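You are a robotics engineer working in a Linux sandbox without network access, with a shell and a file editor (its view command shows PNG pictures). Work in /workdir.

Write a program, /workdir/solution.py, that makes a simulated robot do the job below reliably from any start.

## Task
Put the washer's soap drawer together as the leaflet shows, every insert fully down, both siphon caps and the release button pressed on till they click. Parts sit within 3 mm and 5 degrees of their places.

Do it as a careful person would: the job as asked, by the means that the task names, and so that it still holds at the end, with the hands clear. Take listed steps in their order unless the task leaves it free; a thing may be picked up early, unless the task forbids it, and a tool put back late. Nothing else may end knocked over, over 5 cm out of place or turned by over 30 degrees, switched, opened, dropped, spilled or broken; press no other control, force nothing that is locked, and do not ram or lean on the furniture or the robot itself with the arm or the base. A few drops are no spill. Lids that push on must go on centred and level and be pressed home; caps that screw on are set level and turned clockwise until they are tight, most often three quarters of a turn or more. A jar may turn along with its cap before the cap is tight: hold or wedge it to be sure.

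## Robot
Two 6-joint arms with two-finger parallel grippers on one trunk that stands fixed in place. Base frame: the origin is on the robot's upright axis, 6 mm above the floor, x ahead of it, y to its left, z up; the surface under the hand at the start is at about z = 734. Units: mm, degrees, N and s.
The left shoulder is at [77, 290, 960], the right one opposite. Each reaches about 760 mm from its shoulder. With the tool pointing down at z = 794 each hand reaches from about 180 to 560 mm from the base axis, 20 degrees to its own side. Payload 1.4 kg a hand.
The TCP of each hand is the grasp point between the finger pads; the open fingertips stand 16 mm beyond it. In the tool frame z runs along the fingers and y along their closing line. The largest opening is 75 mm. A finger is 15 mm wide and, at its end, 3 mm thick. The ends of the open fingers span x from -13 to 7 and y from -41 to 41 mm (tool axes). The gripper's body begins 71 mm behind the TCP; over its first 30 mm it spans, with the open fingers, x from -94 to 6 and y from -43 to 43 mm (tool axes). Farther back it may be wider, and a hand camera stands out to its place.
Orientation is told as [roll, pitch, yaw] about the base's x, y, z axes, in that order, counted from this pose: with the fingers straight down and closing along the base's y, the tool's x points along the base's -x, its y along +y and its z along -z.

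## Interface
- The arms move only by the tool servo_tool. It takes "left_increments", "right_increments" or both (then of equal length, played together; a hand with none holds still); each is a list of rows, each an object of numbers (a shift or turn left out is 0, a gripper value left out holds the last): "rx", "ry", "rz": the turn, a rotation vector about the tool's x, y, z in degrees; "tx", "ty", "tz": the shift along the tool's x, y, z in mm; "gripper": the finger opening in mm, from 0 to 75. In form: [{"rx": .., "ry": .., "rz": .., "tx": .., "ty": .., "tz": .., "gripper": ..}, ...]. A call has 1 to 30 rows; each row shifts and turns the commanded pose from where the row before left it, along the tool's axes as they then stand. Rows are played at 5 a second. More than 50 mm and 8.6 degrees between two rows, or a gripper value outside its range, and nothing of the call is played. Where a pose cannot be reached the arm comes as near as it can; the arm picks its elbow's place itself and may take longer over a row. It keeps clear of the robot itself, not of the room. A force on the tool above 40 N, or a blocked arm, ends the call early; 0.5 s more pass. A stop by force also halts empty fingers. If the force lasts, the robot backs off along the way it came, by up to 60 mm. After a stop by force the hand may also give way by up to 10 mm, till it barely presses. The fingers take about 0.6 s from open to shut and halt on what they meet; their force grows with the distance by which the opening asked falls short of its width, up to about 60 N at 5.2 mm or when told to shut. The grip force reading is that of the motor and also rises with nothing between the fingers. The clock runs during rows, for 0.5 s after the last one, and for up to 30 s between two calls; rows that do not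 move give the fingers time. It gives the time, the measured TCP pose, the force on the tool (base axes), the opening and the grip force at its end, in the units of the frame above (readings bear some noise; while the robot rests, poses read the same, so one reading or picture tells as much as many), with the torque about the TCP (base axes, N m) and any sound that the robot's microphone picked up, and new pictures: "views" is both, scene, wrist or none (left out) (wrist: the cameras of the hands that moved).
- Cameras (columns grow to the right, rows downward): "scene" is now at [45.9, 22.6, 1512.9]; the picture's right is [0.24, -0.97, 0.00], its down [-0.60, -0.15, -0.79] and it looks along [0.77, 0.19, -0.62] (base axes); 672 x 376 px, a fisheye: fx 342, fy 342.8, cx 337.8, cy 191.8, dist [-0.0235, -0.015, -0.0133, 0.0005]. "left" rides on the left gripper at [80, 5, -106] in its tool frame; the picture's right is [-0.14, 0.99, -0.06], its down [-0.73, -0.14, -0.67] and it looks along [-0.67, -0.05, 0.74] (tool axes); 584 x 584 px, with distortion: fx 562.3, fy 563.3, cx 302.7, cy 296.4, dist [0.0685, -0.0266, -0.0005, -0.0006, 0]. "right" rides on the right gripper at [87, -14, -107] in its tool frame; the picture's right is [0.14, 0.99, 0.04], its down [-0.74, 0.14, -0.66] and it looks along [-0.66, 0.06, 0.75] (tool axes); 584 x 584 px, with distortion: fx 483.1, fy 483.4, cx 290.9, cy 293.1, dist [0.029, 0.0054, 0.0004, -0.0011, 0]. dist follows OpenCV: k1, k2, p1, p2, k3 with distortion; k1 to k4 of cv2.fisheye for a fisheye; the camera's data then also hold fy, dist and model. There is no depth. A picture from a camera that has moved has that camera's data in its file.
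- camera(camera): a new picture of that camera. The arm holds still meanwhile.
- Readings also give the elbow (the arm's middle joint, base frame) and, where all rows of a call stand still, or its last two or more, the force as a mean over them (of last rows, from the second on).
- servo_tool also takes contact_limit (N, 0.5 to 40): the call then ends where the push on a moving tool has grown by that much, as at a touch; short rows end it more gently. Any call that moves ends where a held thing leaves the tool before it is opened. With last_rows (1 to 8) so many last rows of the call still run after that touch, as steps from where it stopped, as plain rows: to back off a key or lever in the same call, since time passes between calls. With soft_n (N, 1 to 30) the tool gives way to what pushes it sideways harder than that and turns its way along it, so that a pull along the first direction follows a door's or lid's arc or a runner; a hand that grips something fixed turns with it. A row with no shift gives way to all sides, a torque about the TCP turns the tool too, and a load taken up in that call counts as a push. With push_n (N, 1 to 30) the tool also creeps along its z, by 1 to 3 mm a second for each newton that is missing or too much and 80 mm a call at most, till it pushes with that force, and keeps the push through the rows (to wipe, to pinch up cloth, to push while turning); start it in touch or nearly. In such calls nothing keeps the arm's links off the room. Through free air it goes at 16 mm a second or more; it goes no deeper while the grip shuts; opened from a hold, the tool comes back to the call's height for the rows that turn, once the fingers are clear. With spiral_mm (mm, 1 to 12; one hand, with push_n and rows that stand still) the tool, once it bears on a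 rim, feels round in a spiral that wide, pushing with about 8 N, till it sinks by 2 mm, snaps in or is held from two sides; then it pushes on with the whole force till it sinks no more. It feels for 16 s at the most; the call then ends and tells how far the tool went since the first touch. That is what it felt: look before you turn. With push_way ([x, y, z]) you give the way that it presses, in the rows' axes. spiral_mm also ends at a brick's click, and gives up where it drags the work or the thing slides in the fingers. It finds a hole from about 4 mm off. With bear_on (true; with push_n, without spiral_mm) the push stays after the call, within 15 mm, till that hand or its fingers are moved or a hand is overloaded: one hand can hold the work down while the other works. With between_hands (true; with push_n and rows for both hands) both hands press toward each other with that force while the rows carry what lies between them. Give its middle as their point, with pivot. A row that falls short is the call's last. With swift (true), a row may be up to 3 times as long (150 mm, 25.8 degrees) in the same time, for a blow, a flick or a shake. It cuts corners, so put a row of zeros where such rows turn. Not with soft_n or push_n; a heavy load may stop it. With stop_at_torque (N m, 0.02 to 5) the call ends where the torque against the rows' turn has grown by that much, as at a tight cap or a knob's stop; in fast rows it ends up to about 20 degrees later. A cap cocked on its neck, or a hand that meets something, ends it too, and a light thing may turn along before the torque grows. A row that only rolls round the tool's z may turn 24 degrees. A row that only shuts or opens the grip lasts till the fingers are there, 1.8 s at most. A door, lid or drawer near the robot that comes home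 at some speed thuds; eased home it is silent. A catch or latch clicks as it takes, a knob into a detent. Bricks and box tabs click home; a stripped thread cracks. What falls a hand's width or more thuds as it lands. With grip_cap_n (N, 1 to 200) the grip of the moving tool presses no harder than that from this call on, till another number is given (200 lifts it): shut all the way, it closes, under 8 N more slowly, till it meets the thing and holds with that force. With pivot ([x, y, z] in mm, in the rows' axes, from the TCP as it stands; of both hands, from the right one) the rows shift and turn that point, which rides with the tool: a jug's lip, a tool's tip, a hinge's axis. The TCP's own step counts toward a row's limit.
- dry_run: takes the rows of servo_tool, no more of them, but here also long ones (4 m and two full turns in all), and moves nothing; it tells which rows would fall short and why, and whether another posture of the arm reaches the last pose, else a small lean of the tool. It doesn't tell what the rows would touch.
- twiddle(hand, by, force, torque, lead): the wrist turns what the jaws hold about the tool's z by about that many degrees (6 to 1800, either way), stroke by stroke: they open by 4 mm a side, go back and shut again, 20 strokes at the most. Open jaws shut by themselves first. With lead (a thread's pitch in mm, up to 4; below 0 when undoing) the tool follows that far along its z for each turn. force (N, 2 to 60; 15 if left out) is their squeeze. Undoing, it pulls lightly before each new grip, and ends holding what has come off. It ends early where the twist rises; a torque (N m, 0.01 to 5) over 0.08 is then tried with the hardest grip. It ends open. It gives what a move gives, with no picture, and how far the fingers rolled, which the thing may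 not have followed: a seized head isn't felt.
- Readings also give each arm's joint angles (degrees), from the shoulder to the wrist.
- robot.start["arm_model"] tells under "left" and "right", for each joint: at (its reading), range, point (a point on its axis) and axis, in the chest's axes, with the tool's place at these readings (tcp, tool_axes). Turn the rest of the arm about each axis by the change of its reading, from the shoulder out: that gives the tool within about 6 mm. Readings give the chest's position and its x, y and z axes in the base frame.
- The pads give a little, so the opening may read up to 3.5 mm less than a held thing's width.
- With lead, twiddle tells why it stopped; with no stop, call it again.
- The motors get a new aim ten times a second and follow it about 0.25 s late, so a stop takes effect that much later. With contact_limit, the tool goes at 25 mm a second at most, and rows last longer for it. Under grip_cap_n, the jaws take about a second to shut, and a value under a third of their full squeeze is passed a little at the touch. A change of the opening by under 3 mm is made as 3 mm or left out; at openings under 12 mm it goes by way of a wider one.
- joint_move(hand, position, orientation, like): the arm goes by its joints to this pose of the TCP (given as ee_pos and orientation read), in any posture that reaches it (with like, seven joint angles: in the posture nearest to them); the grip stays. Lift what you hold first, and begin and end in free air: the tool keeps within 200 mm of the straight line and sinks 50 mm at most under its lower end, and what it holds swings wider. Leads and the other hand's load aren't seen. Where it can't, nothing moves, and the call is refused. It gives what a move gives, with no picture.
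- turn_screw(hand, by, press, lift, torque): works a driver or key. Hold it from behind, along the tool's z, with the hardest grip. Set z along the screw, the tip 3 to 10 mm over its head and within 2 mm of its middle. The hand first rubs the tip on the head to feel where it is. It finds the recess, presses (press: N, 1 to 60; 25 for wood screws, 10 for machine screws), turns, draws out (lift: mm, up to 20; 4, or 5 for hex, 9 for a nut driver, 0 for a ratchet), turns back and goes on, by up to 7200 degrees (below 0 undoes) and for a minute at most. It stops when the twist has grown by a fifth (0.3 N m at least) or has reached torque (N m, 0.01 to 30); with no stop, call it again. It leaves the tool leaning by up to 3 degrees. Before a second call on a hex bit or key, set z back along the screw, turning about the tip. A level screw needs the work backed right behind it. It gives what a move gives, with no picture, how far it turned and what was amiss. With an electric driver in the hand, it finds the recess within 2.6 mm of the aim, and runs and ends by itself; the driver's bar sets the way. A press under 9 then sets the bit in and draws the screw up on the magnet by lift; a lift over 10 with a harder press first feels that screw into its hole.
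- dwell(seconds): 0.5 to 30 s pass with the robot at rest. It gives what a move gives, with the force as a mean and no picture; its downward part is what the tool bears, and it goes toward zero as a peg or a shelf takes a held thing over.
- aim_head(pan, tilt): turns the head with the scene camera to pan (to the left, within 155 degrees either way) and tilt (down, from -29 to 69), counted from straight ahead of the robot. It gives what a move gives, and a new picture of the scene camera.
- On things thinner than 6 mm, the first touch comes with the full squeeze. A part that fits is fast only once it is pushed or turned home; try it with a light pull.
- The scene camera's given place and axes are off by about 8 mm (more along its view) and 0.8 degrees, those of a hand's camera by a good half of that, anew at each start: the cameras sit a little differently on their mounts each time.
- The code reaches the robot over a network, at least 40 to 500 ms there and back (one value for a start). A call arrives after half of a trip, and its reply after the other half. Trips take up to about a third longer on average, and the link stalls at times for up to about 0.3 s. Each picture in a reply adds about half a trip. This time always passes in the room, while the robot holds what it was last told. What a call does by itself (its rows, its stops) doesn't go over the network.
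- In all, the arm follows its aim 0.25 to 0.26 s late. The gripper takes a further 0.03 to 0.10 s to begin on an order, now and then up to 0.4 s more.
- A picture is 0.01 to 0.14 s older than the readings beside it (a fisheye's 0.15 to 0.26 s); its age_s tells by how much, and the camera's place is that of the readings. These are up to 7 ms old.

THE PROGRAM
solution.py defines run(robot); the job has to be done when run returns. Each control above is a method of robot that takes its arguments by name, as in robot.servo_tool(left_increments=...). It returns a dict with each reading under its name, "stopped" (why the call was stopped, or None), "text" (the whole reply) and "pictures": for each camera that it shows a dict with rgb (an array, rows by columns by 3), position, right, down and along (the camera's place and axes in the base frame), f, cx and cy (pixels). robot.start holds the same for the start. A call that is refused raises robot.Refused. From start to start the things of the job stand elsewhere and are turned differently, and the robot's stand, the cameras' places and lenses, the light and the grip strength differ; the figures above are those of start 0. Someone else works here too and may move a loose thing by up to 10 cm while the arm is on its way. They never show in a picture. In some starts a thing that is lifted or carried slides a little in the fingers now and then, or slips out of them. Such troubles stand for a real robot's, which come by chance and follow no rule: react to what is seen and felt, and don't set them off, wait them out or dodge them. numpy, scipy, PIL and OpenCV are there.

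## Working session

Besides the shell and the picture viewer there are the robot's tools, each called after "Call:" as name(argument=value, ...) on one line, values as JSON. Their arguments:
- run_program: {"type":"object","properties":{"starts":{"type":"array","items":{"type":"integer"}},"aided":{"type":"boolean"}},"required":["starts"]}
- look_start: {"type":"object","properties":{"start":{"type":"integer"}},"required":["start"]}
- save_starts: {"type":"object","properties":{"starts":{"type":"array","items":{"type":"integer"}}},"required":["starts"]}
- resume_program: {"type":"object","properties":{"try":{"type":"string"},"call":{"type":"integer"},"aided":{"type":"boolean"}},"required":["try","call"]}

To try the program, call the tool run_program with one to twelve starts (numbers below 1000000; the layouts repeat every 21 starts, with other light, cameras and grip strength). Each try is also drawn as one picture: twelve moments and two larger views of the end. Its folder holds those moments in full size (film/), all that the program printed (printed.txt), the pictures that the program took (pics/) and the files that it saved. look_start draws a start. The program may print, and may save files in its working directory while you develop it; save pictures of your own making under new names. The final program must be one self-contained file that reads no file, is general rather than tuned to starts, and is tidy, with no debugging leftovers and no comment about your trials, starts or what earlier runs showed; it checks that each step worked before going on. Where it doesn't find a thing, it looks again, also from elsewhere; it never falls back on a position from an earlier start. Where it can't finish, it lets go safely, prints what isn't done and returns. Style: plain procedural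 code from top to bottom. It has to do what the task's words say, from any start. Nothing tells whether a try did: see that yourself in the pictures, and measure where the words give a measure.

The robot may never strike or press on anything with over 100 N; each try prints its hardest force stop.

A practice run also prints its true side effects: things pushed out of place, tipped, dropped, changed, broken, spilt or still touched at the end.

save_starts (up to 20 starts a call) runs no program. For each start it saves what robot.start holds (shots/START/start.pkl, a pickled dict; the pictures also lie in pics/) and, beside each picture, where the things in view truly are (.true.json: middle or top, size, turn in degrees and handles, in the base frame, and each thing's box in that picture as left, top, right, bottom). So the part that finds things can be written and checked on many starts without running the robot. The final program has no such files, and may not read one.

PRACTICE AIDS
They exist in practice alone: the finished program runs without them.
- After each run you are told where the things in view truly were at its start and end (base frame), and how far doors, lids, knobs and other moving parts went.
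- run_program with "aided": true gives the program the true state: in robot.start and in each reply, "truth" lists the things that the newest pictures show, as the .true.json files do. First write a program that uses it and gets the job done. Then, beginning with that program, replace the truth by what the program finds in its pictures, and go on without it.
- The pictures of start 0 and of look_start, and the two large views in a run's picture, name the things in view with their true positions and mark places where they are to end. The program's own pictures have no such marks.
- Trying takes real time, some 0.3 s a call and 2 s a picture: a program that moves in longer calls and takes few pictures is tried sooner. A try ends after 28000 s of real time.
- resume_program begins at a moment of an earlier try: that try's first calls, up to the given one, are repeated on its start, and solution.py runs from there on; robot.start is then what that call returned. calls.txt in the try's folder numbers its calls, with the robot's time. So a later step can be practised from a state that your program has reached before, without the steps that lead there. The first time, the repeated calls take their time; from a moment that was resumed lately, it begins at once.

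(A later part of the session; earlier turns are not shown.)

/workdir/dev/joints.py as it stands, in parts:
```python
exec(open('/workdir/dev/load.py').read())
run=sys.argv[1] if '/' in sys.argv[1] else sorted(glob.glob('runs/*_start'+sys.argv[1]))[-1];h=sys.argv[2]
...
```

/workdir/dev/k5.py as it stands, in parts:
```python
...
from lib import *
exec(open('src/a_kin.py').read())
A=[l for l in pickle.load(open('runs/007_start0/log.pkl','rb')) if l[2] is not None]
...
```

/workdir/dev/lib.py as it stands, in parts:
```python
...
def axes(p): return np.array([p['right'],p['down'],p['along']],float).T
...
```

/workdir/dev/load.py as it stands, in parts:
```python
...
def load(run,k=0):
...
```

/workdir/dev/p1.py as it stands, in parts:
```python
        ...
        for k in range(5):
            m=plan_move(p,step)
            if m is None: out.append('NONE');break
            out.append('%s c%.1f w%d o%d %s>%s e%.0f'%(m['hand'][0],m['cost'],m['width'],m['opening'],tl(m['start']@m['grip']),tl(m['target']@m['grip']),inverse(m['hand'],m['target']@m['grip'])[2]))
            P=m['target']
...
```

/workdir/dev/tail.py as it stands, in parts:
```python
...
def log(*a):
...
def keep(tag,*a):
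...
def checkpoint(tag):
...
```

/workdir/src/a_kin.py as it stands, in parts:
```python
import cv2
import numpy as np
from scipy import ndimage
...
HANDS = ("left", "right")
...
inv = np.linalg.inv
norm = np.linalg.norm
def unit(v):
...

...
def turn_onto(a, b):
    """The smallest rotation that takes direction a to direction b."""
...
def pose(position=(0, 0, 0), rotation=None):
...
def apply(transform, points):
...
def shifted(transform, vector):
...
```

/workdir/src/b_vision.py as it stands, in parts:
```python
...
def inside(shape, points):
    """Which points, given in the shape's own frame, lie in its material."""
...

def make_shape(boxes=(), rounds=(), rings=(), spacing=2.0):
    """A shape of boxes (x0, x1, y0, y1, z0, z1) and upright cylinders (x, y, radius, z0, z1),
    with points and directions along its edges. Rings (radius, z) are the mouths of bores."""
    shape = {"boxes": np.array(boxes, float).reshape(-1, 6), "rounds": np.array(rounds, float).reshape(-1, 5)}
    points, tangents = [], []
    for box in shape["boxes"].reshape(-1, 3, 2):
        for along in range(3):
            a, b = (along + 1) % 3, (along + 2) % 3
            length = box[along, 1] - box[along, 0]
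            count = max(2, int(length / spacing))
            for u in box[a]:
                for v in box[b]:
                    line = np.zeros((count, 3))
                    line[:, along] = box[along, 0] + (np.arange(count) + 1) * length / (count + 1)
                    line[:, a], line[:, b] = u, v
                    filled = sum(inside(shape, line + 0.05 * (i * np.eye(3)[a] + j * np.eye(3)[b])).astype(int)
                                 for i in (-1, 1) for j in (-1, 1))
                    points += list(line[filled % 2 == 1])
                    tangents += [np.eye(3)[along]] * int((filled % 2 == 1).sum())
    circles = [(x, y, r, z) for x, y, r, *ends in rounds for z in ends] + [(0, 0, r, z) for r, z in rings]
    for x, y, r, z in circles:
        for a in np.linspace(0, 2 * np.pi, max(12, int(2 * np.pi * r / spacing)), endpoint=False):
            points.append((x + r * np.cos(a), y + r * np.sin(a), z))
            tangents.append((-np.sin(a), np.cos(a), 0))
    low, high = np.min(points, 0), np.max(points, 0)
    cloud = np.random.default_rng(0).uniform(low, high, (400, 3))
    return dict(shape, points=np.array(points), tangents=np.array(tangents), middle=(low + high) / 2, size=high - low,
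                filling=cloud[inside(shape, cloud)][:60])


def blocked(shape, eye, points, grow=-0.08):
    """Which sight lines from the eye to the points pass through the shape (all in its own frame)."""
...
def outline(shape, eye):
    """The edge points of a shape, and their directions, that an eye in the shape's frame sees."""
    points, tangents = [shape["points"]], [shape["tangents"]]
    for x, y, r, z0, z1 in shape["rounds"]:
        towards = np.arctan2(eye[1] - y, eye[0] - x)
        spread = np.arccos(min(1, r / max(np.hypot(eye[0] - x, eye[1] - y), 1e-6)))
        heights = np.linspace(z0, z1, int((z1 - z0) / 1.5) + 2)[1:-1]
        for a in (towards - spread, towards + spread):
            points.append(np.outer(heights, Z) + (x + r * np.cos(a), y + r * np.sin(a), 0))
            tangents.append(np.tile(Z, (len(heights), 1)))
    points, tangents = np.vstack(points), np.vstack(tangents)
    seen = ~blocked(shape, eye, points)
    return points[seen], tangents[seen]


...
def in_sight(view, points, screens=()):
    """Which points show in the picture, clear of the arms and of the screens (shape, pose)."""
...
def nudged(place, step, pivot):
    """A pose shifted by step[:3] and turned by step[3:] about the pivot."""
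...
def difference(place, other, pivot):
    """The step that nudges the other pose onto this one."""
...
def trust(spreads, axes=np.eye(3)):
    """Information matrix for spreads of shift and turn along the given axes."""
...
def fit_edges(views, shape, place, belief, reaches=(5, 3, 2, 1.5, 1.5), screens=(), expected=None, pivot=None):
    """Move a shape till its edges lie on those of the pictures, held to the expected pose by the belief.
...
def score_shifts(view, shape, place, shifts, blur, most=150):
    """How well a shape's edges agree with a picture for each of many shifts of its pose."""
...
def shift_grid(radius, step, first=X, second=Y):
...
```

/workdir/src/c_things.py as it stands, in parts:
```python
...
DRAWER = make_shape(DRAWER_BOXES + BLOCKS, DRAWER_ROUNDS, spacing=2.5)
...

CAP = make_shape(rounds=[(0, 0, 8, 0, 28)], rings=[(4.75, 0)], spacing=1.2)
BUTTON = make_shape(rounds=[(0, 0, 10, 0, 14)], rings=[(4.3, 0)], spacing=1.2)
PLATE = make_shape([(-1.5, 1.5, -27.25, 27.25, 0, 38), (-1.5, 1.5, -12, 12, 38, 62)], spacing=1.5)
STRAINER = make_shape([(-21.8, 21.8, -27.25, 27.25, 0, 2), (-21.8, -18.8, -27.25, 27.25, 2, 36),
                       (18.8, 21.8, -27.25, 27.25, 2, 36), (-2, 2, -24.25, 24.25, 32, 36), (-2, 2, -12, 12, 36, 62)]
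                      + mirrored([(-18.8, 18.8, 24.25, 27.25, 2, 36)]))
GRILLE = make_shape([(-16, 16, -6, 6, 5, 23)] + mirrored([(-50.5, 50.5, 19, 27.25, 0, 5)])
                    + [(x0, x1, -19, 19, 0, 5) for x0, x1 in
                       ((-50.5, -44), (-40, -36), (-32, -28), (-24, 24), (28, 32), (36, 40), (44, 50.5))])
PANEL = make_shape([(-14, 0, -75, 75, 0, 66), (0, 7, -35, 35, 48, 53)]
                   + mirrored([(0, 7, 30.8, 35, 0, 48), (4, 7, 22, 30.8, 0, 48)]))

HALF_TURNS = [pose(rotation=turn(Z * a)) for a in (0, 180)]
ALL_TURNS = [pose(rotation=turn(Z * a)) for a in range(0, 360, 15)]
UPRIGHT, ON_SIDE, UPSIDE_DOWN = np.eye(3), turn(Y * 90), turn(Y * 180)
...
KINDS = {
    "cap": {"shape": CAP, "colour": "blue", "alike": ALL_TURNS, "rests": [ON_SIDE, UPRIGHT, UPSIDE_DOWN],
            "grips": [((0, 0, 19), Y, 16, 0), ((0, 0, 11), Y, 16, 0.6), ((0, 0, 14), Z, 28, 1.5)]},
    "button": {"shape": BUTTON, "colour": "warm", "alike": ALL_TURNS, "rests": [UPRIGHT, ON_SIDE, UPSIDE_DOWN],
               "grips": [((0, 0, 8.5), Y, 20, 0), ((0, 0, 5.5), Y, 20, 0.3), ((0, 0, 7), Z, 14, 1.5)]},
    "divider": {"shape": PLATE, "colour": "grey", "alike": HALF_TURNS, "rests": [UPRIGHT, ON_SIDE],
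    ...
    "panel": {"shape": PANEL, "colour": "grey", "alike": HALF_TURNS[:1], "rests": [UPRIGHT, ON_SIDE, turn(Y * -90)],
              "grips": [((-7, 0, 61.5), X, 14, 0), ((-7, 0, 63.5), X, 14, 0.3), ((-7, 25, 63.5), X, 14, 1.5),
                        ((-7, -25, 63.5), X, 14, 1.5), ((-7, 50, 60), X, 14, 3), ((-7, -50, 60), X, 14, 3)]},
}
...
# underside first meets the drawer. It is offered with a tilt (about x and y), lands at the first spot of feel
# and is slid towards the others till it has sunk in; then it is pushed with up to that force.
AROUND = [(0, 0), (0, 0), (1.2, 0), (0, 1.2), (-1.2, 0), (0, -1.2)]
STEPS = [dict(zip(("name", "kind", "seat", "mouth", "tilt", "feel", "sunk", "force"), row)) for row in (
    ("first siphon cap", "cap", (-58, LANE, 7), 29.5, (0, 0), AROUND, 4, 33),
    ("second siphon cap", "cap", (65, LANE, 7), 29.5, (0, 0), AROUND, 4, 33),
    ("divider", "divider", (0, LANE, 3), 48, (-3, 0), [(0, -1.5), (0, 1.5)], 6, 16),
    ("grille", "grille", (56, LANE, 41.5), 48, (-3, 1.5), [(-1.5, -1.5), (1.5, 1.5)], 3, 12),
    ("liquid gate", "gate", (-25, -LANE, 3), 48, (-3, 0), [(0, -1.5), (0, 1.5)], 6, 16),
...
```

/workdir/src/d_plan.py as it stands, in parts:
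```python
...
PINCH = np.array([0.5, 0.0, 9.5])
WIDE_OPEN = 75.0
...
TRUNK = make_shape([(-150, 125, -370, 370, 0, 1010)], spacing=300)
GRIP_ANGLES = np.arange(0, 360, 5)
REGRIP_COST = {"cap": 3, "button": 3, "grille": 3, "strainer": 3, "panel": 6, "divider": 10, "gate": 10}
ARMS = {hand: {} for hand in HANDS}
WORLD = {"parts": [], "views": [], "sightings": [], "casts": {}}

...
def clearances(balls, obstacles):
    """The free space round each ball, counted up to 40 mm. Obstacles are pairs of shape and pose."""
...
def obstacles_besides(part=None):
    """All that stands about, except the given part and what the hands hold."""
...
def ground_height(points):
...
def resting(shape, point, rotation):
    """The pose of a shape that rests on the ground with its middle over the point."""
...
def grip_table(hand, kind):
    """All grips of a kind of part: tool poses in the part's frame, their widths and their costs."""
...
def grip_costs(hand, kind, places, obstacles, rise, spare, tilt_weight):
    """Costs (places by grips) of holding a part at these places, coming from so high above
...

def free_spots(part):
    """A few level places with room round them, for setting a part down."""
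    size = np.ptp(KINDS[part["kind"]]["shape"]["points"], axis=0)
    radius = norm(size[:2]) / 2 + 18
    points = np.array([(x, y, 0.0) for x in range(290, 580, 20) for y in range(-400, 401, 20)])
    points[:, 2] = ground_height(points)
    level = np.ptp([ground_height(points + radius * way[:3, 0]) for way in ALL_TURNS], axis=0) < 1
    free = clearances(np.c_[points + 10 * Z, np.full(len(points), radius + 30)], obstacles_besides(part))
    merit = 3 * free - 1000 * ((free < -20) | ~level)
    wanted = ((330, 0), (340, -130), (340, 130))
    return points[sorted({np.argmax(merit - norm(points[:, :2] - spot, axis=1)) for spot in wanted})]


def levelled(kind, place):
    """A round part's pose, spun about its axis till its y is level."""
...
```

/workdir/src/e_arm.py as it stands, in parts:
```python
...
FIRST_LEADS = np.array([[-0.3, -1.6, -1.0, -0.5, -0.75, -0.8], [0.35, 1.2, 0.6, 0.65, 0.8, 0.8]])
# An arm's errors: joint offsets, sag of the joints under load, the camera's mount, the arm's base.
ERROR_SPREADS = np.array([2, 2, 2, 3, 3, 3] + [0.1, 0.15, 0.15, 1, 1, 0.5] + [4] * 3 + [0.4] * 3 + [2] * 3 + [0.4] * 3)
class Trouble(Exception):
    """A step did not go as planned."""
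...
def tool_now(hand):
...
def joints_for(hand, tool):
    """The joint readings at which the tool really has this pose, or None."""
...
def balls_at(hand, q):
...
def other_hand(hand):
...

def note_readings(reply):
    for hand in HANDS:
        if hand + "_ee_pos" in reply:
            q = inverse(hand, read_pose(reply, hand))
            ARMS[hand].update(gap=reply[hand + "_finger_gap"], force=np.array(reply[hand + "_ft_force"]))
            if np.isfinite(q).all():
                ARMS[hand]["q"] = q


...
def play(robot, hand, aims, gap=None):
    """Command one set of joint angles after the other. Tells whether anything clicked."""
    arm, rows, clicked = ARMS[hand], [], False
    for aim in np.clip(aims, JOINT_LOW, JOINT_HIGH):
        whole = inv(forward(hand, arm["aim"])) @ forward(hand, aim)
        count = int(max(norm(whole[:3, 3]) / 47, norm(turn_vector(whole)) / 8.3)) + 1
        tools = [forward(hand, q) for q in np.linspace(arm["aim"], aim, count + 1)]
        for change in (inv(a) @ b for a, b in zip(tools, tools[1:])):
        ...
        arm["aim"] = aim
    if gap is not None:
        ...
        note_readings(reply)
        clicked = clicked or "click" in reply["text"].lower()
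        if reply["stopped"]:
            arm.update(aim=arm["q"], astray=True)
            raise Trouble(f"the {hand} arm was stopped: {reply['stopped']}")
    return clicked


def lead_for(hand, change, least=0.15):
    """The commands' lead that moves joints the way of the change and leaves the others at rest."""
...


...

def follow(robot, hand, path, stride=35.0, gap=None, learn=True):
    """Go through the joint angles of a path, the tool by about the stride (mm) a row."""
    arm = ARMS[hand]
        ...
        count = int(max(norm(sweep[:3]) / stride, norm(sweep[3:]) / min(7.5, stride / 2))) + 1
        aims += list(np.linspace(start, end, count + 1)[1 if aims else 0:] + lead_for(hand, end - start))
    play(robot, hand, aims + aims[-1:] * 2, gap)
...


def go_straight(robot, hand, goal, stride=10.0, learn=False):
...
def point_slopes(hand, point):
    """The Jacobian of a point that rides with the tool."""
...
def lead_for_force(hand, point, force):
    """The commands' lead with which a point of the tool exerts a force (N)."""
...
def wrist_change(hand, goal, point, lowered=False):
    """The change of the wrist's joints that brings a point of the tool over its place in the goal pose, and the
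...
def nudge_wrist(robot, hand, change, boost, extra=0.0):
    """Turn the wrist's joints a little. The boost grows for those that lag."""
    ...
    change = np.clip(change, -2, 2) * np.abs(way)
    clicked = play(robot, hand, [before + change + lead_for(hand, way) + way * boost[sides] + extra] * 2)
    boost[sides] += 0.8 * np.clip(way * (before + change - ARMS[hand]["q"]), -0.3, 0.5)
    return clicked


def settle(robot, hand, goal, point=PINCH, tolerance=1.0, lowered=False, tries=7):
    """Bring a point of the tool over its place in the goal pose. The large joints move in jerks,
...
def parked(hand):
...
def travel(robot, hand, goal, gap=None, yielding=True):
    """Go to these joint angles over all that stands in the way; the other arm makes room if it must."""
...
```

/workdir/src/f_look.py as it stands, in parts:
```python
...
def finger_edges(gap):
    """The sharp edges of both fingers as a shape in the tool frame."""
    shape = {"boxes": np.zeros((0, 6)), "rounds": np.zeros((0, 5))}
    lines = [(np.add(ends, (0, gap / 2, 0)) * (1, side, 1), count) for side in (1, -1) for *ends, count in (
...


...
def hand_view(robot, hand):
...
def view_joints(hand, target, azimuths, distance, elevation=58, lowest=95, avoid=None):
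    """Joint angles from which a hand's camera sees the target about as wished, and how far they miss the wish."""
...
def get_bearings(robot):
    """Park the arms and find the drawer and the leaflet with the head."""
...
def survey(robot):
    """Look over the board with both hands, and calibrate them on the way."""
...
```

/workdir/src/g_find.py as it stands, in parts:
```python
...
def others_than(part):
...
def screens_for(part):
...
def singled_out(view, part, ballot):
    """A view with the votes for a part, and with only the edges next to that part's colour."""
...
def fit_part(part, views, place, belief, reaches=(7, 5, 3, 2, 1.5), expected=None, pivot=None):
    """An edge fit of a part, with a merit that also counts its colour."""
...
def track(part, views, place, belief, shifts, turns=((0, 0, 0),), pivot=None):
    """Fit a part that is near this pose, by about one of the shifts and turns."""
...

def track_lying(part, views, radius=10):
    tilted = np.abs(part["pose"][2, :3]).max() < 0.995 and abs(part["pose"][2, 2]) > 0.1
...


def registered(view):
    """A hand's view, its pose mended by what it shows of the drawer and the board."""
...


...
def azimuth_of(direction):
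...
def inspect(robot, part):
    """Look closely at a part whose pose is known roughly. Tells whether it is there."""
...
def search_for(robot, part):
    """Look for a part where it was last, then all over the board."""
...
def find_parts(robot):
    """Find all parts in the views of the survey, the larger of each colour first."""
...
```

View /tmp/m.png

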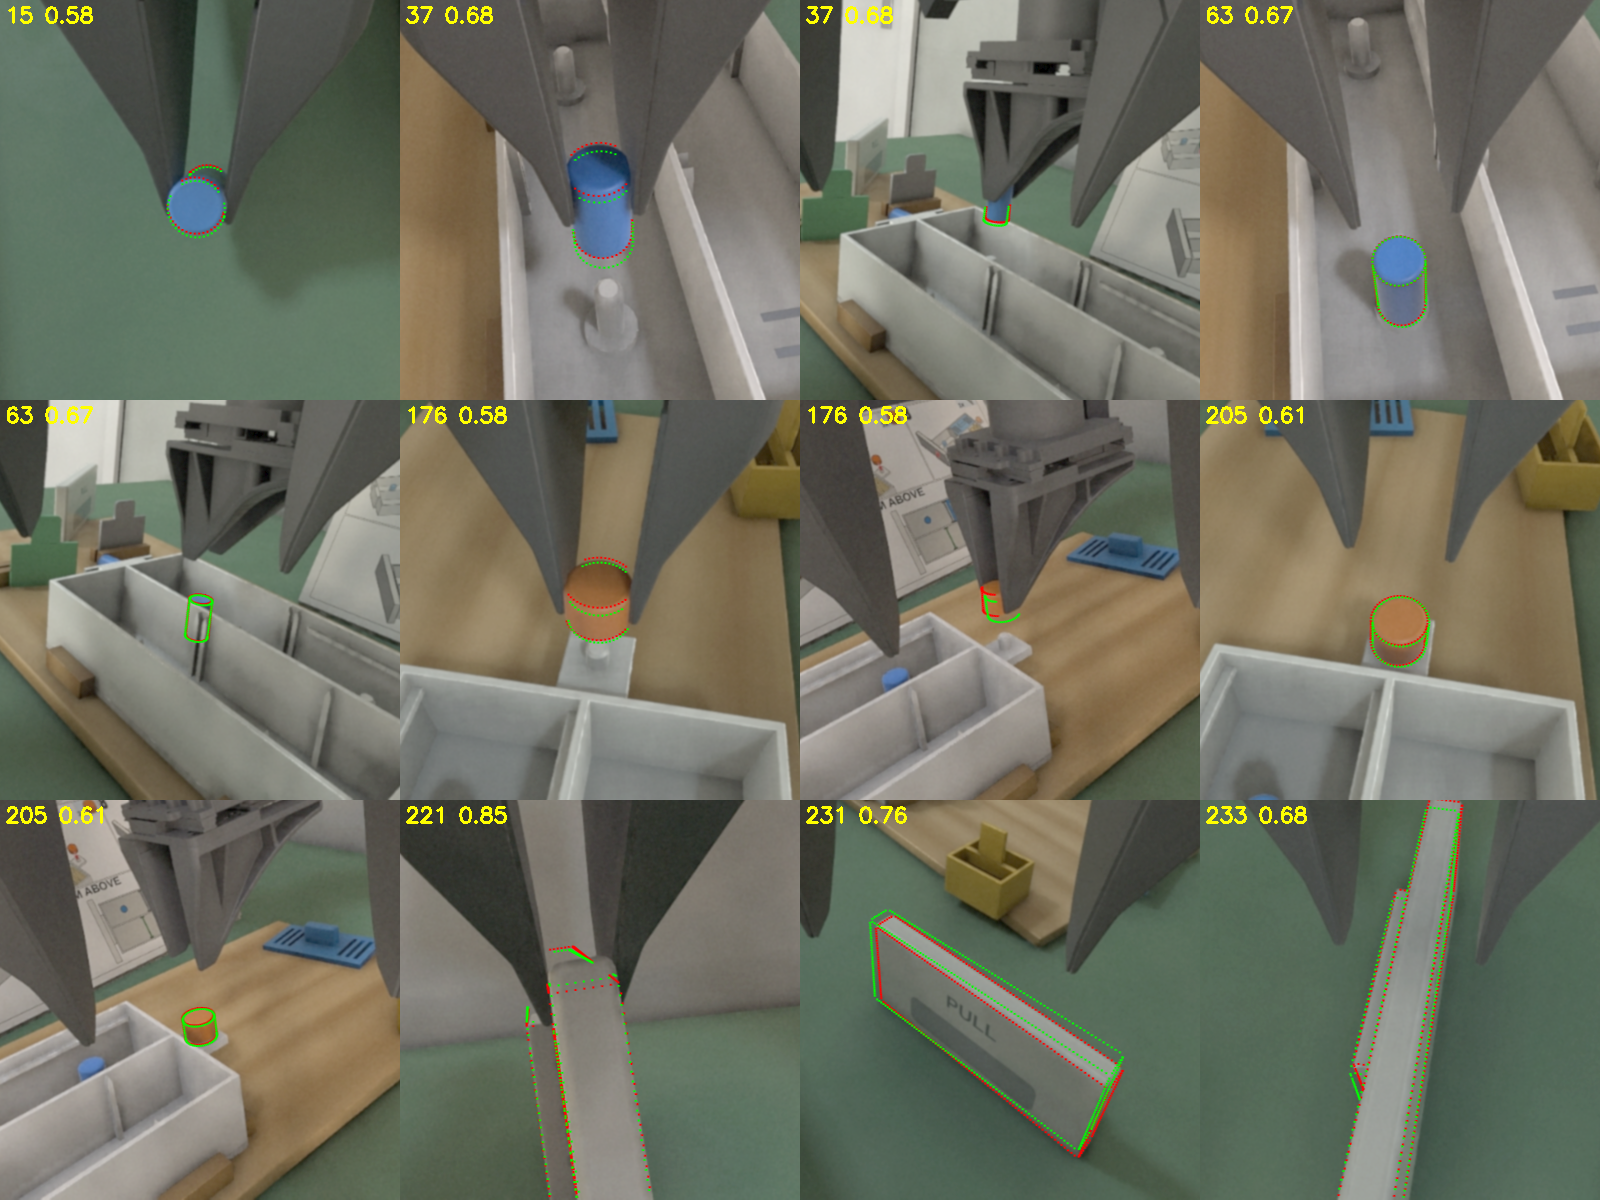

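```bash
cd /workdir && python - <<'E'
p='src/b_vision.py';s=open(p).read()
s=s.replace('def make_shape(boxes=(), rounds=(), rings=(), spacing=2.0):','def make_shape(boxes=(), rounds=(), rings=(), spacing=2.0, bevel=0.0):')
s=s.replace('''Rings (radius, z) are the mouths of bores."""''','''Rings (radius, z) are the mouths of bores.
    Rounded edges are seen further in by the bevel."""''')
s=s.replace('''    return dict(shape, points=np.array(points), tangents=np.array(tangents), middle=(low + high) / 2, size=high - low,
                filling=cloud[inside(shape, cloud)][:60])''','''    ways = np.array(list(np.ndindex(3, 3, 3))) - 1.0
    inward = unit(inside(shape, np.array(points)[:, None] + 0.1 * ways) @ ways)
    return dict(shape, points=np.array(points), tangents=np.array(tangents), insets=bevel * inward,
                middle=(low + high) / 2, size=high - low, filling=cloud[inside(shape, cloud)][:60])''')
s=s.replace('''    seen = ~blocked(shape, eye, points)
    return points[seen]''','''    seen = ~blocked(shape, eye, points)
    points[:len(shape["insets"])] += shape["insets"]
    return points[seen]''')
open(p,'w').write(s)
p='src/f_look.py';s=open(p).read()
s=s.replace('''"rounds": np.zeros((0, 5))}''','''"rounds": np.zeros((0, 5)), "insets": np.zeros((0, 3))}''')
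open(p,'w').write(s)
E
cat > /tmp/a.py <<'E'
exec(open('/workdir/dev/load.py').read())
VERB=0;res={}
for run in sorted(glob.glob('runs/01[01]*')):
    if not glob.glob(run+'/state*'): continue
    load(run);WORLD['casts']={};WORLD['parts']=[];V=WORLD['views'];find_parts(None)
    for p in WORLD['parts']:
        S=KINDS[p['kind']]['shape']
        if 'unit' not in S:
            ways=np.array(list(np.ndindex(3,3,3)))-1.;S['unit']=unit(inside(S,S['points'][:,None]+.1*ways)@ways)
        if np.abs(p['pose'][2,:3]).max()<.995: continue
        c=apply(p['pose'],S['middle']);P=resting(S,c,p['pose'][:3,:3])
        for v in V[1:]:
            d=c-v['pose'][:3,3]
            if in_sight(v,apply(P,S['filling']),screens_for(p)).mean()<.8 or norm(d)>400: continue
            w=singled_out(v,p,0);row=[]
            for b in (0,.3,.6,.9):
                S['insets']=S['unit']*b;f=fit_part(p,[w],P,trust([20,20,20,.2,.2,3]),(4,3,2,2,1.5,1.5,1.5))
                row.append([(apply(f['pose'],S['middle'])[2]-apply(P,S['middle'])[2])/d[2]*100,f['score']*100])
            S['insets']*=0;res.setdefault(p['kind'],[]).append(row)
for k,r in res.items(): r=np.array(r);print(k,len(r),'depth err %',np.median(r[:,:,0],0),'iqr',np.subtract(*np.percentile(r[:,:,0],[75,25],axis=0)),'score',r[:,:,1].mean(0))
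E
python /tmp/a.py
```

```text
grille 12 depth err % [-0.2 -0.6 -1.1 -2.1] iqr [0.2 0.2 0.5 0.6] score [75.1 73.1 68.2 63.2]
panel 25 depth err % [ 1.4  0.8  0.2 -0.3] iqr [2.4 2.2 0.8 0.9] score [56.6 57.4 58.2 59.7]
cap 27 depth err % [ 1.2 -0.2 -1.5 -2.9] iqr [0.9 1.  0.9 0.8] score [74.3 74.8 74.  72.2]
button 13 depth err % [ 3.   1.3 -0.4 -2.2] iqr [0.6 1.2 1.4 1.1] score [74.3 75.1 74.3 72.5]
strainer 14 depth err % [ 1.   0.6  0.  -1. ] iqr [0.5 0.3 0.5 0.6] score [66.7 67.8 66.2 62.4]
gate 18 depth err % [ 0.8 -0.6 -2.  -3.1] iqr [0.9 0.8 1.2 1.8] score [75.1 73.7 69.6 62.4]
divider 19 depth err % [ 0.8 -0.5 -1.9 -2.3] iqr [1.2 1.1 1.6 1.3] score [61.7 60.4 57.5 53.8]
```

```bash
cd /workdir && python - <<'E'
p='src/c_things.py';s=open(p).read()
s=s.replace("rings=[(4.75, 0)], spacing=1.2)","rings=[(4.75, 0)], spacing=1.2, bevel=0.25)")
s=s.replace("rings=[(4.3, 0)], spacing=1.2)","rings=[(4.0, 0)], spacing=1.2, bevel=0.5)")
s=s.replace("38, 62)], spacing=1.5)","38, 62)], spacing=1.5, bevel=0.18)")
s=s.replace("24.25, 27.25, 2, 36)]))","24.25, 27.25, 2, 36)]), bevel=0.45)")
s=s.replace("(4, 7, 22, 30.8, 0, 48)]))","(4, 7, 22, 30.8, 0, 48)]), bevel=0.75)")
s=s.replace('''[((-7, 0, 61.5), X, 14, 0), ((-7, 0, 63.5), X, 14, 0.3), ((-7, 25, 63.5), X, 14, 1.5),
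                        ((-7, -25, 63.5), X, 14, 1.5), ((-7, 50, 60), X, 14, 3), ((-7, -50, 60), X, 14, 3)]''','''[((-7, 0, 63), X, 14, 0), ((-7, 25, 63), X, 14, 1.5), ((-7, -25, 63), X, 14, 1.5),
                        ((-7, 50, 60), X, 14, 3), ((-7, -50, 60), X, 14, 3)]''')
s=s.replace('"sunk", "force")','"sunk", "snaps")').replace(", 33)",", True)").replace(", 6, 16)",", 6, False)").replace("], 3, 12)","], 3, False)")
s=s.replace("till it has sunk in; then it is pushed with up to that force.","till it has sunk in so far.")
open(p,'w').write(s)

p='src/d_plan.py';s=open(p).read()
s=s.replace('"casts": {}}','"casts": {}, "sounds": []}')
a=s.index('def free_spots(')
s=s[:a]+'''def stops_for(part, rests):
    """Level places with room round them for setting a part down: for each, all poses that look the same."""
    kind = KINDS[part["kind"]]
    corner = np.array([180.0, -520.0, 0.0])
    grid = corner + 10 * np.moveaxis(np.indices((50, 105, 1)), 0, -1)[:, :, 0]
    grid[..., 2] = heights = ground_height(grid)
    balls = np.stack([np.concatenate([grid + height * Z, np.full((50, 105, 1), 20)], -1) for height in (8, 35, 60)])
    step = ndimage.maximum_filter(heights, 3) > ndimage.minimum_filter(heights, 3)
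    room = np.minimum(clearances(balls, obstacles_besides(part)).min(0) + 20, 25 * ndimage.distance_transform_edt(~step))
    middles, stops = grid[10:40, 10:95].reshape(-1, 3), []
    for rest in rests:
        standing = abs(rest[2, 2]) > 0.9
        for yaw in ALL_TURNS[:24 // len(kind["alike"])] if standing else ALL_TURNS:
            rotation = yaw[:3, :3] @ rest
            footprint = np.unique(np.round((kind["shape"]["points"] - kind["shape"]["middle"]) @ rotation[:2].T / 10), axis=0)
            cells = np.round((middles - corner)[:, None, :2] / 10 + footprint).astype(int)
            free = room[cells[..., 0], cells[..., 1]].min(1)
            merit = 3 * free - 1000 * (free < 20)
            for index in {np.argmax(merit - norm(middles[:, :2] - spot, axis=1)) for spot in HANDY_SPOTS}:
                stops.append(resting(kind["shape"], middles[index], rotation)
                             @ np.array(kind["alike"] if standing or len(kind["alike"]) < 3 else HALF_TURNS))
    return stops


def plan_move(part, step):
    """The first move on the cheapest way of a part to its seat (without a step: out of the way): the hand, the grip,
    the fingers' opening, the part's pose for that grip and where it goes. None if there is no way."""
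    kind, obstacles = part["kind"], obstacles_besides(part)
    alike, grips, widths = np.array(KINDS[kind]["alike"]), *grip_table("left", kind)[:2]
    starts, spares = levelled(kind, part["pose"]) @ alike, np.array([26, 18, 12, 8])
    taking = np.array([[grip_costs(hand, kind, starts, obstacles, 30, spare, 0.3) + (14 / spare) ** 2 - 0.29
                        for spare in spares] for hand in HANDS])
    for hand, grip in part.get("bad grips", ()):
        taking[HANDS.index(hand), :, :, widths == widths[grip]] += 0.7
    onward, targets = np.full((2, len(grips)), np.inf), np.zeros((2, len(grips), 4, 4))
    if step:
        seats, rise = WORLD["drawer"] @ pose(step["seat"]) @ alike, step["mouth"] - step["seat"][2] + 8
        seating = np.array([grip_costs(hand, kind, pose(4 * Z) @ seats, obstacles, rise, 7, 1.5) for hand in HANDS])
        onward, targets = seating.min(1), seats[seating.argmin(1)]
    final = np.ones(onward.shape, bool)
    if (taking.min((1, 2)) + onward).min() > REGRIP_COST[kind] + 1 and np.isfinite(taking).any():
        stout = KINDS[kind]["shape"] not in (PLATE, PANEL, GRILLE)
        stops = stops_for(part, KINDS[kind]["rests"] if len(alike) > 2 or part["pose"][2, 2] < 0.7 else [UPRIGHT])
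        places, stop_of = np.vstack(stops), np.repeat(np.arange(len(stops)), [len(stop) for stop in stops])
        picking = np.array([grip_costs(hand, kind, places, obstacles, 30, 20, 0.3) for hand in HANDS])
        # A stout part rights itself when it is let go leaning a little.
        leans = np.arange(-2, 3) if stout else np.zeros(1, int)
        neighbours = np.array([np.roll(np.arange(len(grips)).reshape(-1, len(GRIP_ANGLES)), -lean, -1).ravel() for lean in leans])
        putting = np.array([picking[..., some] + 0.25 * lean ** 2 for lean, some in zip(leans, neighbours)])
        for _ in range(4):
            from_stop = np.array([np.inf if step or norm((stop[0] - part["pose"])[:2, 3]) < 60 else 0 for stop in stops])
            np.minimum.at(from_stop, stop_of, (picking + onward[:, None]).min((0, 2)))
            by_stop = putting.min(0) + from_stop[stop_of][:, None] + REGRIP_COST[kind]
            for h, g in np.argwhere(by_stop.min(1) < onward - 1e-6):
                best = by_stop[h, :, g].argmin()
                leaning = grips[neighbours[putting[:, h, best, g].argmin(), g]]
                onward[h, g], targets[h, g], final[h, g] = by_stop[h, best, g], places[best] @ leaning @ inv(grips[g]), False
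    total = taking + onward[:, None, None]
    h, spare, start, g = np.unravel_index(total.argmin(), total.shape)
    if not np.isfinite(total.min()):
        return None
    return {"hand": HANDS[h], "grip": g, "opening": min(widths[g] + spares[spare], WIDE_OPEN),
            "start": starts[start], "target": targets[h, g], "final": final[h, g], "cost": total.min()}


'''
s=s.replace('''stout = KINDS[kind]["shape"] not in (PLATE, PANEL, GRILLE)''','''stout = kind in ("cap", "button", "strainer")''')
s=s.replace('''from_stop = np.array([np.inf if step or norm((stop[0] - part["pose"])[:2, 3]) < 60 else 0 for stop in stops])''','''from_stop = np.array([np.inf if step or norm((stop[0] - part["pose"])[:2, 3]) < 60 else 0.0 for stop in stops])''')
s=s.replace("GRIP_ANGLES = ","HANDY_SPOTS = ((330, 0), (340, -140), (340, 140), (380, -300), (380, 300))\nGRIP_ANGLES = ")
open(p,'w').write(s)

p='src/e_arm.py';s=open(p).read()
s=s.replace('''def note_readings(reply):
''','''def note_readings(reply):
    WORLD["sounds"] += re.findall(r"snap|click|pop", " ".join(re.findall(r"heard:.*", reply.get("text", ""))))
''')
s=s.replace(''' Tells whether anything clicked."""
    arm, rows, clicked = ARMS[hand], [], False''','''"""
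    arm, rows = ARMS[hand], []''')
s=s.replace('''        clicked = clicked or "click" in reply["text"].lower()
''','').replace('''{reply['stopped']}")
    return clicked
''','''{reply['stopped']}")
''')
s=s.replace("    clicked = play(robot, hand, [before","    play(robot, hand, [before").replace('''-0.3, 0.5)
    return clicked
''','''-0.3, 0.5)
''')
a=s.index('def lead_for(');b=s.index('def follow(')
s=s[:a]+'''def lead_for(hand, change, slow=False):
    """The commands' lead that moves joints the way of the change and leaves the others at rest."""
    down, up = ARMS[hand]["leads"]
    return (up + down) / 2 + (up - down) / 2 * np.sign(change) * (np.abs(change) > 0.15) * (SLOW_FRICTION if slow else 1)


def relax(robot, hand, gap=None):
    """Gently take the tension out of the joints, and set the fingers."""
    tense, slack = ARMS[hand]["aim"], ARMS[hand]["q"] + lead_for(hand, np.zeros(6))
    play(robot, hand, list(np.linspace(tense, slack, int(np.abs(tense - slack).max()) + 2)[1:]) + [slack], gap)


def jog(robot, hand, way):
    """The smallest move of the shoulder, down (1) or up (-1). Tells whether the tool was free to go."""
    before = ARMS[hand]["q"]
    for extra in (0.85, 1.25, 1.8):
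        play(robot, hand, [before + lead_for(hand, way * SHOULDER) + way * extra * SHOULDER] * 2)
        if way * (ARMS[hand]["q"] - before)[1] > 0.25:
            return True
    return False


'''+s[b:]
s=s.replace("# An arm's errors","SLOW_FRICTION = np.array([1, 1.35, 1, 1, 1, 1])\nSHOULDER = np.eye(6)[1]\n# An arm's errors")
s=s.replace("+ lead_for(hand, end - start))","+ lead_for(hand, end - start, not learn))")
open(p,'w').write(s)
p='src/a_kin.py';s=open(p).read()
s=s.replace("import cv2\n","import re\n\nimport cv2\n",1)
open(p,'w').write(s)

p='src/g_find.py';s=open(p).read()
a=s.index('def track_lying');b=s.index('def registered')
s=s[:a]+'''def track_lying(part, views):
    tilted = np.abs(part["pose"][2, :3]).max() < 0.995 and abs(part["pose"][2, 2]) > 0.1
    belief = trust([4, 4, 1.0] + [3 if tilted else 0.3] * 2 + [5])
    return track(part, views, part["pose"], belief, shift_grid(12, 1.2), np.outer((-6, 0, 6), Z))


'''+s[b:]
open(p,'w').write(s)
E
cat > src/h_handle.py <<'E'
# ---------------------------------------------------------------------------
# Taking parts and setting them down
# ---------------------------------------------------------------------------
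def lose(part):
    """Note that a part's pose is no longer known."""
    for hand, arm in ARMS.items():
        if arm["held"] is part:
            part["pose"], arm["held"] = tool_now(hand) @ part["in_hand"], None
    part["last"] = np.r_[part["pose"][:2, 3], WORLD["board"][2, 3]]
    part["pose"] = None
    return Trouble(f"the {part['kind']} is not where it should be")


def check_hold(hand):
    part = ARMS[hand]["held"]
    if ARMS[hand]["gap"] < max(part["width"] / 2 - 1, 0.6):
        raise lose(part)


def take(robot, part, move):
    """Come over a part, see where it is from there, grip it and lift it."""
    hand = move["hand"]
    grip, width, _ = (column[move["grip"]] for column in grip_table(hand, part["kind"]))
    part["pose"] = move["start"]
    goal = part["pose"] @ grip
    travel(robot, hand, joints_for(hand, shifted(goal, 30 * Z)), move["opening"])
    fit = track_lying(part, [hand_view(robot, hand)])
    log("take", part["kind"], fit["merit"], fit["count"], difference(fit["pose"], part["pose"], fit["pivot"]))
    if fit["merit"] < 0.33:
        part.setdefault("bad grips", []).append((hand, move["grip"]))
        raise lose(part)
    goal = nudged(goal, difference(fit["pose"], part["pose"], apply(goal, PINCH)) * (1, 1, 1, 0, 0, 1), apply(goal, PINCH))
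    if norm((goal - tool_now(hand))[:2, 3]) > 5:
        go_straight(robot, hand, shifted(goal, 30 * Z))
    settle(robot, hand, goal, tolerance=(move["opening"] - width) / 9)
    go_straight(robot, hand, goal, 8)
    for _ in range(3):
        high = (apply(tool_now(hand), PINCH) - apply(goal, PINCH))[2]
        if abs(high) < 3 or not jog(robot, hand, np.sign(high)):
            break
    settle(robot, hand, goal, tries=5)
    relax(robot, hand, width + 6)
    play(robot, hand, [ARMS[hand]["aim"]] * 3, 0)
    log("gripped", ARMS[hand]["gap"], difference(tool_now(hand), goal, apply(goal, PINCH)))
    if not max(width - 4.5, 0.6) < ARMS[hand]["gap"] < width + 2:
        relax(robot, hand, move["opening"])
        rise(robot, hand, 50)
        part.setdefault("bad grips", []).append((hand, move["grip"]))
        raise Trouble(f"the fingers missed the {part['kind']}")
    slip = apply(inv(tool_now(hand)) @ goal, PINCH) - PINCH
    part.update(pose=None, in_hand=shifted(inv(grip), slip * (1, 0, 1)), width=width, grip=move["grip"])
    ARMS[hand]["held"] = part
    rise(robot, hand, 50, 8)
    check_hold(hand)


def let_go(robot, hand, spare):
    part = ARMS[hand]["held"]
    relax(robot, hand)
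    part["pose"], ARMS[hand]["held"] = tool_now(hand) @ part["in_hand"], None
    play(robot, hand, [ARMS[hand]["aim"]] * 2, part["width"] + 3)
    relax(robot, hand, part["width"] + spare)
    rise(robot, hand, 50, 7)


def set_down(robot, hand, target):
    """Stand or lay the held part on the ground, in about the target pose."""
    part = ARMS[hand]["held"]
    kind, goal = KINDS[part["kind"]], target @ inv(part["in_hand"])
    travel(robot, hand, joints_for(hand, shifted(goal, 25 * Z)))
    check_hold(hand)
    go_straight(robot, hand, goal, 5)
    for _ in range(5):
        if not jog(robot, hand, 1):
            break
    log("down", difference(tool_now(hand), goal, apply(goal, PINCH)), ARMS[hand]["force"])
    let_go(robot, hand, 20)
    rotation = levelled(part["kind"], part["pose"])[:3, :3]
    up = rotation[:, np.abs(rotation[2]).argmax()]
    level = turn_onto(up * np.sign(up[2]), Z) @ rotation
    part["pose"] = resting(kind["shape"], apply(part["pose"], kind["shape"]["middle"]), level)


def put_aside(robot, hand):
    """Set the held part down wherever that is easiest."""
    part = ARMS[hand]["held"]
    check_hold(hand)
    places = np.vstack(stops_for(part, KINDS[part["kind"]]["rests"]))
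    costs = grip_costs(hand, part["kind"], places, obstacles_besides(), 30, 20, 1)[:, part["grip"]] + 5 * (places[:, 2, 2] < 0.9)
    if not np.isfinite(costs.min()):
        raise Trouble(f"there is no place to set the {part['kind']} down")
    set_down(robot, hand, places[costs.argmin()])


E
cat > src/i_insert.py <<'E'
# ---------------------------------------------------------------------------
# Putting a held part into the drawer
# ---------------------------------------------------------------------------
def drawer_in(view, expected, point, screens):
    """The drawer's pose as a view has it, most exact about the given point; None if it is not about there."""
    right, down, _ = view["pose"][:3, :3].T
    shifts = shift_grid(9, 0.7, right, down)
    guess = shifted(expected, shifts[score_shifts(view, DRAWER, expected, shifts, 4, 500).argmax()])
    fits = [fit_edges([view], DRAWER, start, trust([3] * 3 + [0.6] * 3), (7, 5, 3, 2, 1.5, 1.5), screens, expected, point)
            for start in (guess, expected)]
    fit = max(fits, key=lambda choice: choice["score"])
    log("  drawer", view["camera"], fit["score"], fit["count"], difference(fit["pose"], expected, point))
    keep("drawer", view, fit)
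    return fit["pose"] if fit["score"] > 0.42 and fit["count"] > 60 else None


def watch(robot, holder, point):
    """Bring the free hand to where its camera sees a point of the other from the side. Tells whether it can."""
    watcher, balls = other_hand(holder), balls_at(holder, ARMS[holder]["q"])
    balls = np.vstack([balls + (0, 0, height, 0) for height in (-50, 0, 30)])
    azimuths = azimuth_of(tool_now(holder)[:3, 1]) + np.array([-15, 15, 165, 195])
    try:
        travel(robot, watcher, view_joints(watcher, point - 45 * Z, azimuths, 250, 50, 75, balls)[0], WIDE_OPEN, False)
    except Trouble:
        return False
    return True


def views_of_seat(robot, cameras, placed, drawer, point):
    """Views of these hands, matched up by the drawer, and the drawer's pose as the first one has it."""
    screens = [placed] + [(KINDS[part["kind"]]["shape"], part["pose"]) for part in others_than(None)]
    views = [hand_view(robot, cameras[0])]
    drawer = drawer_in(views[0], drawer, point, screens)
    if drawer is None:
        WORLD["drawer lost"] = True
        raise Trouble(f"the {cameras[0]} hand's camera does not find the drawer")
    for camera in cameras[1:]:
        view = hand_view(robot, camera)
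        seen = drawer_in(view, WORLD["drawer"], point, screens)
        if seen is not None:
            views.append(dict(view, pose=drawer @ inv(seen) @ view["pose"]))
    return views, drawer


def see_in_hand(hand, views, radius):
    """Find how the held part lies between the fingers."""
    part, tool = ARMS[hand]["held"], tool_now(hand)
    x, y, z = tool[:3, :3].T
    fits = []
    for reach, step in ((radius, 1.0), (16, 1.5)):
        fits.append(track(part, views, tool @ part["in_hand"], trust([3, 0.7, 3, 1, reach / 2 + 1, 1], tool[:3, :3]),
                          shift_grid(reach, step, x, z), np.outer(np.arange(-(reach // 2), reach // 2 + 1) * 2.5 * step, y),
                          apply(tool, PINCH)))
        log("in hand", len(views), fits[-1]["merit"], fits[-1]["count"], difference(inv(tool) @ fits[-1]["pose"], part["in_hand"], PINCH))
        if fits[-1]["merit"] > 0.5:
            break
    fit = fits[-1] if fits[-1]["merit"] > fits[0]["merit"] + 0.04 else fits[0]
    if fit["merit"] < 0.3:
        raise Trouble(f"the {part['kind']} is not to be seen in the hand")
    part["in_hand"] = inv(tool) @ fit["pose"]


def misplacement(hand, seat):
    """Shift and turn of the held part from its seat, along the drawer's axes."""
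    miss = difference(tool_now(hand) @ ARMS[hand]["held"]["in_hand"], seat, seat[:3, 3])
    return (miss.reshape(2, 3) @ WORLD["drawer"][:3, :3]).ravel()


def tool_for(hand, seat, offset):
    """The tool pose at which the held part is so far shifted and turned from its seat."""
    step = (np.reshape(offset, (2, 3)) @ WORLD["drawer"][:3, :3].T).ravel()
    return nudged(seat, step, seat[:3, 3]) @ inv(ARMS[hand]["held"]["in_hand"])


def line_up(robot, hand, step, in_drawer):
    """Bring the held part just over the mouth of its seat. Gives the seat as this arm sees it, and the hands that see it."""
    part, drawer = ARMS[hand]["held"], WORLD["drawer"]
    entry = np.r_[step["feel"][0], step["mouth"] - step["seat"][2], step["tilt"], 0]
    travel(robot, hand, joints_for(hand, shifted(tool_for(hand, drawer @ in_drawer, entry), (62 - step["mouth"]) * Z)))
    check_hold(hand)
    point = apply(tool_now(hand) @ part["in_hand"], 10 * Z)
    cameras = [hand] + [other_hand(hand)] * watch(robot, hand, point)
    for radius in (7, 3):
        held = KINDS[part["kind"]]["shape"], tool_now(hand) @ part["in_hand"]
        views, drawer = views_of_seat(robot, cameras, held, drawer, point)
        see_in_hand(hand, views, radius)
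        seat = drawer @ in_drawer
        goal, miss = tool_for(hand, seat, entry), misplacement(hand, seat) - entry
        if norm(miss[:3] - 8 * Z) > 7 or norm(miss[3:5]) > 2 or radius > 3:
            go_straight(robot, hand, shifted(goal, 7 * point_slopes(hand, PINCH)[:3, 1] / point_slopes(hand, PINCH)[2, 1]), 7)
        settle(robot, hand, goal, part["in_hand"][:3, 3], radius / 6, lowered=True)
        log("lined up", wrist_change(hand, goal, part["in_hand"][:3, 3], True)[1], misplacement(hand, seat) - entry)
    return seat, cameras


def feel_in(robot, hand, step, seat):
    """Land the part on the mouth of its seat by the shoulder, and slide it about by the wrist till it sinks in."""
    depth, point = step["mouth"] - step["seat"][2], ARMS[hand]["held"]["in_hand"][:3, 3]
    bearing = np.ptp(ARMS[hand]["leads"][:, 1]) / 2 + 1.1
    boost, now = np.zeros((2, 6)), misplacement(hand, seat)
    for index, spot in enumerate(step["feel"]):
        for _ in range(8):
            before, change = now, np.zeros(6)
            if index:
                wanted = now + np.r_[np.clip(spot - now[:2], -1.2, 1.2), 0, 0, 0, -now[5]]
                change = wrist_change(hand, tool_for(hand, seat, wanted), point, lowered=True)[0]
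            load = (now[2] < depth + 2.5) * lead_for_force(hand, point, -2 * Z)
            nudge_wrist(robot, hand, change, boost, np.where(SHOULDER, bearing, load))
            now = misplacement(hand, seat)
            log("  feel", index, now - (0, 0, depth, 0, 0, 0), boost[:, 3:5].ravel(), ARMS[hand]["force"])
            if now[2] < depth - step["sunk"]:
                return True
            if before[2] - now[2] < 1:
                if ARMS[hand]["force"][2] < 2.5 and bearing < 3.2:
                    bearing += 0.35
                elif index == 0 or (np.abs(spot - now[:2]) < 0.4).all():
                    break
    return False


def has_snapped():
    return bool(WORLD["sounds"]) and WORLD["sounds"][-1] != "pop"


def push_home(robot, hand, step, seat):
    """Push the part down its seat, harder while it does not move. Tells whether it got home."""
    arm, force, now = ARMS[hand], 0.0, misplacement(hand, seat)
    for _ in range(30):
        before = now
        q = joints_for(hand, tool_for(hand, seat, (0, 0, max(now[2] - np.clip(now[2], 2, 9), -4), 0, 0, 0)))
        if q is None:
            break
        aim = q + lead_for(hand, q - arm["q"], slow=True) + lead_for_force(hand, arm["held"]["in_hand"][:3, 3], -force * Z)
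        play(robot, hand, list(np.linspace(arm["aim"], aim, 4)[1:]) + [aim])
        now = misplacement(hand, seat)
        log("  push", force, now, arm["force"], arm["gap"])
        if before[2] - now[2] < 1.5 or now[2] < 0:
            force += 4
        if has_snapped() or force > (33 if step["snaps"] else 20 if now[2] > 0.5 else 8):
            break
    relax(robot, hand)
    log("relaxed", misplacement(hand, seat))
    return has_snapped() if step["snaps"] else misplacement(hand, seat)[2] < 2.5


def insert(robot, hand, step, target):
    """Put the held part in its seat and let go of it, then look whether it is fully down."""
    part, in_drawer = ARMS[hand]["held"], inv(WORLD["drawer"]) @ target
    for _ in range(3):
        seat, cameras = line_up(robot, hand, step, in_drawer)
        WORLD["sounds"].clear()
        if feel_in(robot, hand, step, seat) and push_home(robot, hand, step, seat):
            break
        relax(robot, hand)
        rise(robot, hand, 65 - step["seat"][2] - misplacement(hand, seat)[2], 6)
        check_hold(hand)
    else:
        raise Trouble(f"the {step['name']} does not go in")
    let_go(robot, hand, 8)
    part["pose"] = target
    views, drawer = views_of_seat(robot, cameras, (KINDS[part["kind"]]["shape"], seat), seat @ inv(in_drawer), seat[:3, 3] + 30 * Z)
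    seat = drawer @ in_drawer
    fit = track(part, views, seat, trust([0.5, 0.5, 3, 1, 1, 1]), np.outer(np.arange(-2, 50, 0.7), Z))
    miss = difference(fit["pose"], seat, fit["pivot"])
    log("RESULT", step["name"], fit["merit"], miss, WORLD["sounds"])
    part["pose"] = WORLD["drawer"] @ inv(drawer) @ fit["pose"]
    if not (has_snapped() if step["snaps"] else fit["merit"] > 0.3 and norm(miss[:3]) < 2.2 and norm(miss[3:]) < 3):
        raise Trouble(f"the {step['name']} is not fully down")


E
cat > src/z_run.py <<'E'
# ---------------------------------------------------------------------------
# The job
# ---------------------------------------------------------------------------
def next_move(robot, step):
    """The part to move next for a step, and its move: a part for the step, or else one that is in its way."""
    loose = [part for part in WORLD["parts"] if not part.get("done")]
    wanted = [part for part in loose if part["kind"] == step["kind"]]
    for part in loose:
        if part["pose"] is None:
            search_for(robot, part)
    seat = apply(WORLD["drawer"], step["seat"])
    wanted.sort(key=lambda part: (not part.get("in work"), norm(part["pose"][:3, 3] - seat)))
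    for part in wanted:
        if not inspect(robot, part):
            raise lose(part)
        move = plan_move(part, step)
        if move:
            part["in work"] = True
            return part, move
    loose.sort(key=lambda part: norm((part["pose"] - wanted[0]["pose"])[:3, 3]))
    for part in loose[1:4]:
        move = plan_move(part, None) if inspect(robot, part) else None
        if move:
            return part, move
    raise Trouble(f"the {step['name']} cannot be gripped where it lies")


def do_step(robot, step):
    """Move parts till this step of the leaflet is done; after a mishap, look again and go on from there."""
    mishaps = []
    for _ in range(18):
        try:
            for hand in HANDS:
                if ARMS[hand]["held"]:
                    put_aside(robot, hand)
            checkpoint(step["name"])
            part, move = next_move(robot, step)
            log("PLAN", step["name"], part["kind"], move["hand"], move["cost"], move["final"], move["opening"], [round(np.degrees(np.arcsin((move[k] @ grip_table("left", part["kind"])[0][move["grip"]])[2, 0]))) for k in ("start", "target")], move["start"][:3, 3], move["target"][:3, 3])
            take(robot, part, move)
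            if move["final"]:
                insert(robot, move["hand"], step, move["target"])
                part["done"] = True
                return
            set_down(robot, move["hand"], move["target"])
        except Trouble as trouble:
            log("TROUBLE", trouble)
            mishaps.append(trouble)
            if len(mishaps) > 7:
                raise
    raise Trouble(f"the {step['name']} could not be brought to its place")


def run(robot):
    left_to_do = list(STEPS)
    try:
        get_bearings(robot)
        survey(robot)
        find_parts(robot)
        for step in STEPS:
            do_step(robot, step)
            left_to_do.pop(0)
    except (Trouble, robot.Refused) as trouble:
        print(f"Stopped because {trouble}. Not done: {', '.join(step['name'] for step in left_to_do)}.")
    for hand in HANDS:
        try:
            if ARMS[hand].get("held"):
                put_aside(robot, hand)
            if "board" in WORLD:
                travel(robot, hand, parked(hand))
        except (Trouble, robot.Refused) as trouble:
            print(f"The {hand} hand is not clear: {trouble}.")
    if not left_to_do:
        print("The soap drawer is put together.")
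E
cat > dev/x_a.py <<'E'
ONLY=None
def resume(robot,tag):
    WORLD.setdefault('sounds',[])
    names=[s['name'] for s in STEPS]
    for n in ONLY or range(names.index(tag),8): do_step(robot,STEPS[n])
E
sed -i "s/m\['width'\],m\['opening'\],tl(m\['start'\]@m\['grip'\]),tl(m\['target'\]@m\['grip'\]),inverse(m\['hand'\],m\['target'\]@m\['grip'\])/G[1][m['grip']],m['opening'],tl(m['start']@G[0][m['grip']]),tl(m['target']@G[0][m['grip']]),inverse(m['hand'],m['target']@G[0][m['grip']])/; s/            m=plan_move(p,step)/            m=plan_move(p,step);G=grip_table('left',p['kind'])/" dev/p1.py; timeout 500 python dev/p1.py 0 3 7 8 17 | cut -c1-190
```

```text
== 0Traceback (most recent call last):
  File "/workdir/dev/p1.py", line 25, in <module>
    m=plan_move(p,step);G=grip_table('left',p['kind'])
  File "/workdir/src/d_plan.py", line 175, in plan_move
    starts, spares = levelled(kind, part["pose"]) @ alike, np.array([26, 18, 12, 8])
                     ^^^^^^^^
NameError: name 'levelled' is not defined. Did you mean: 'reversed'?
```

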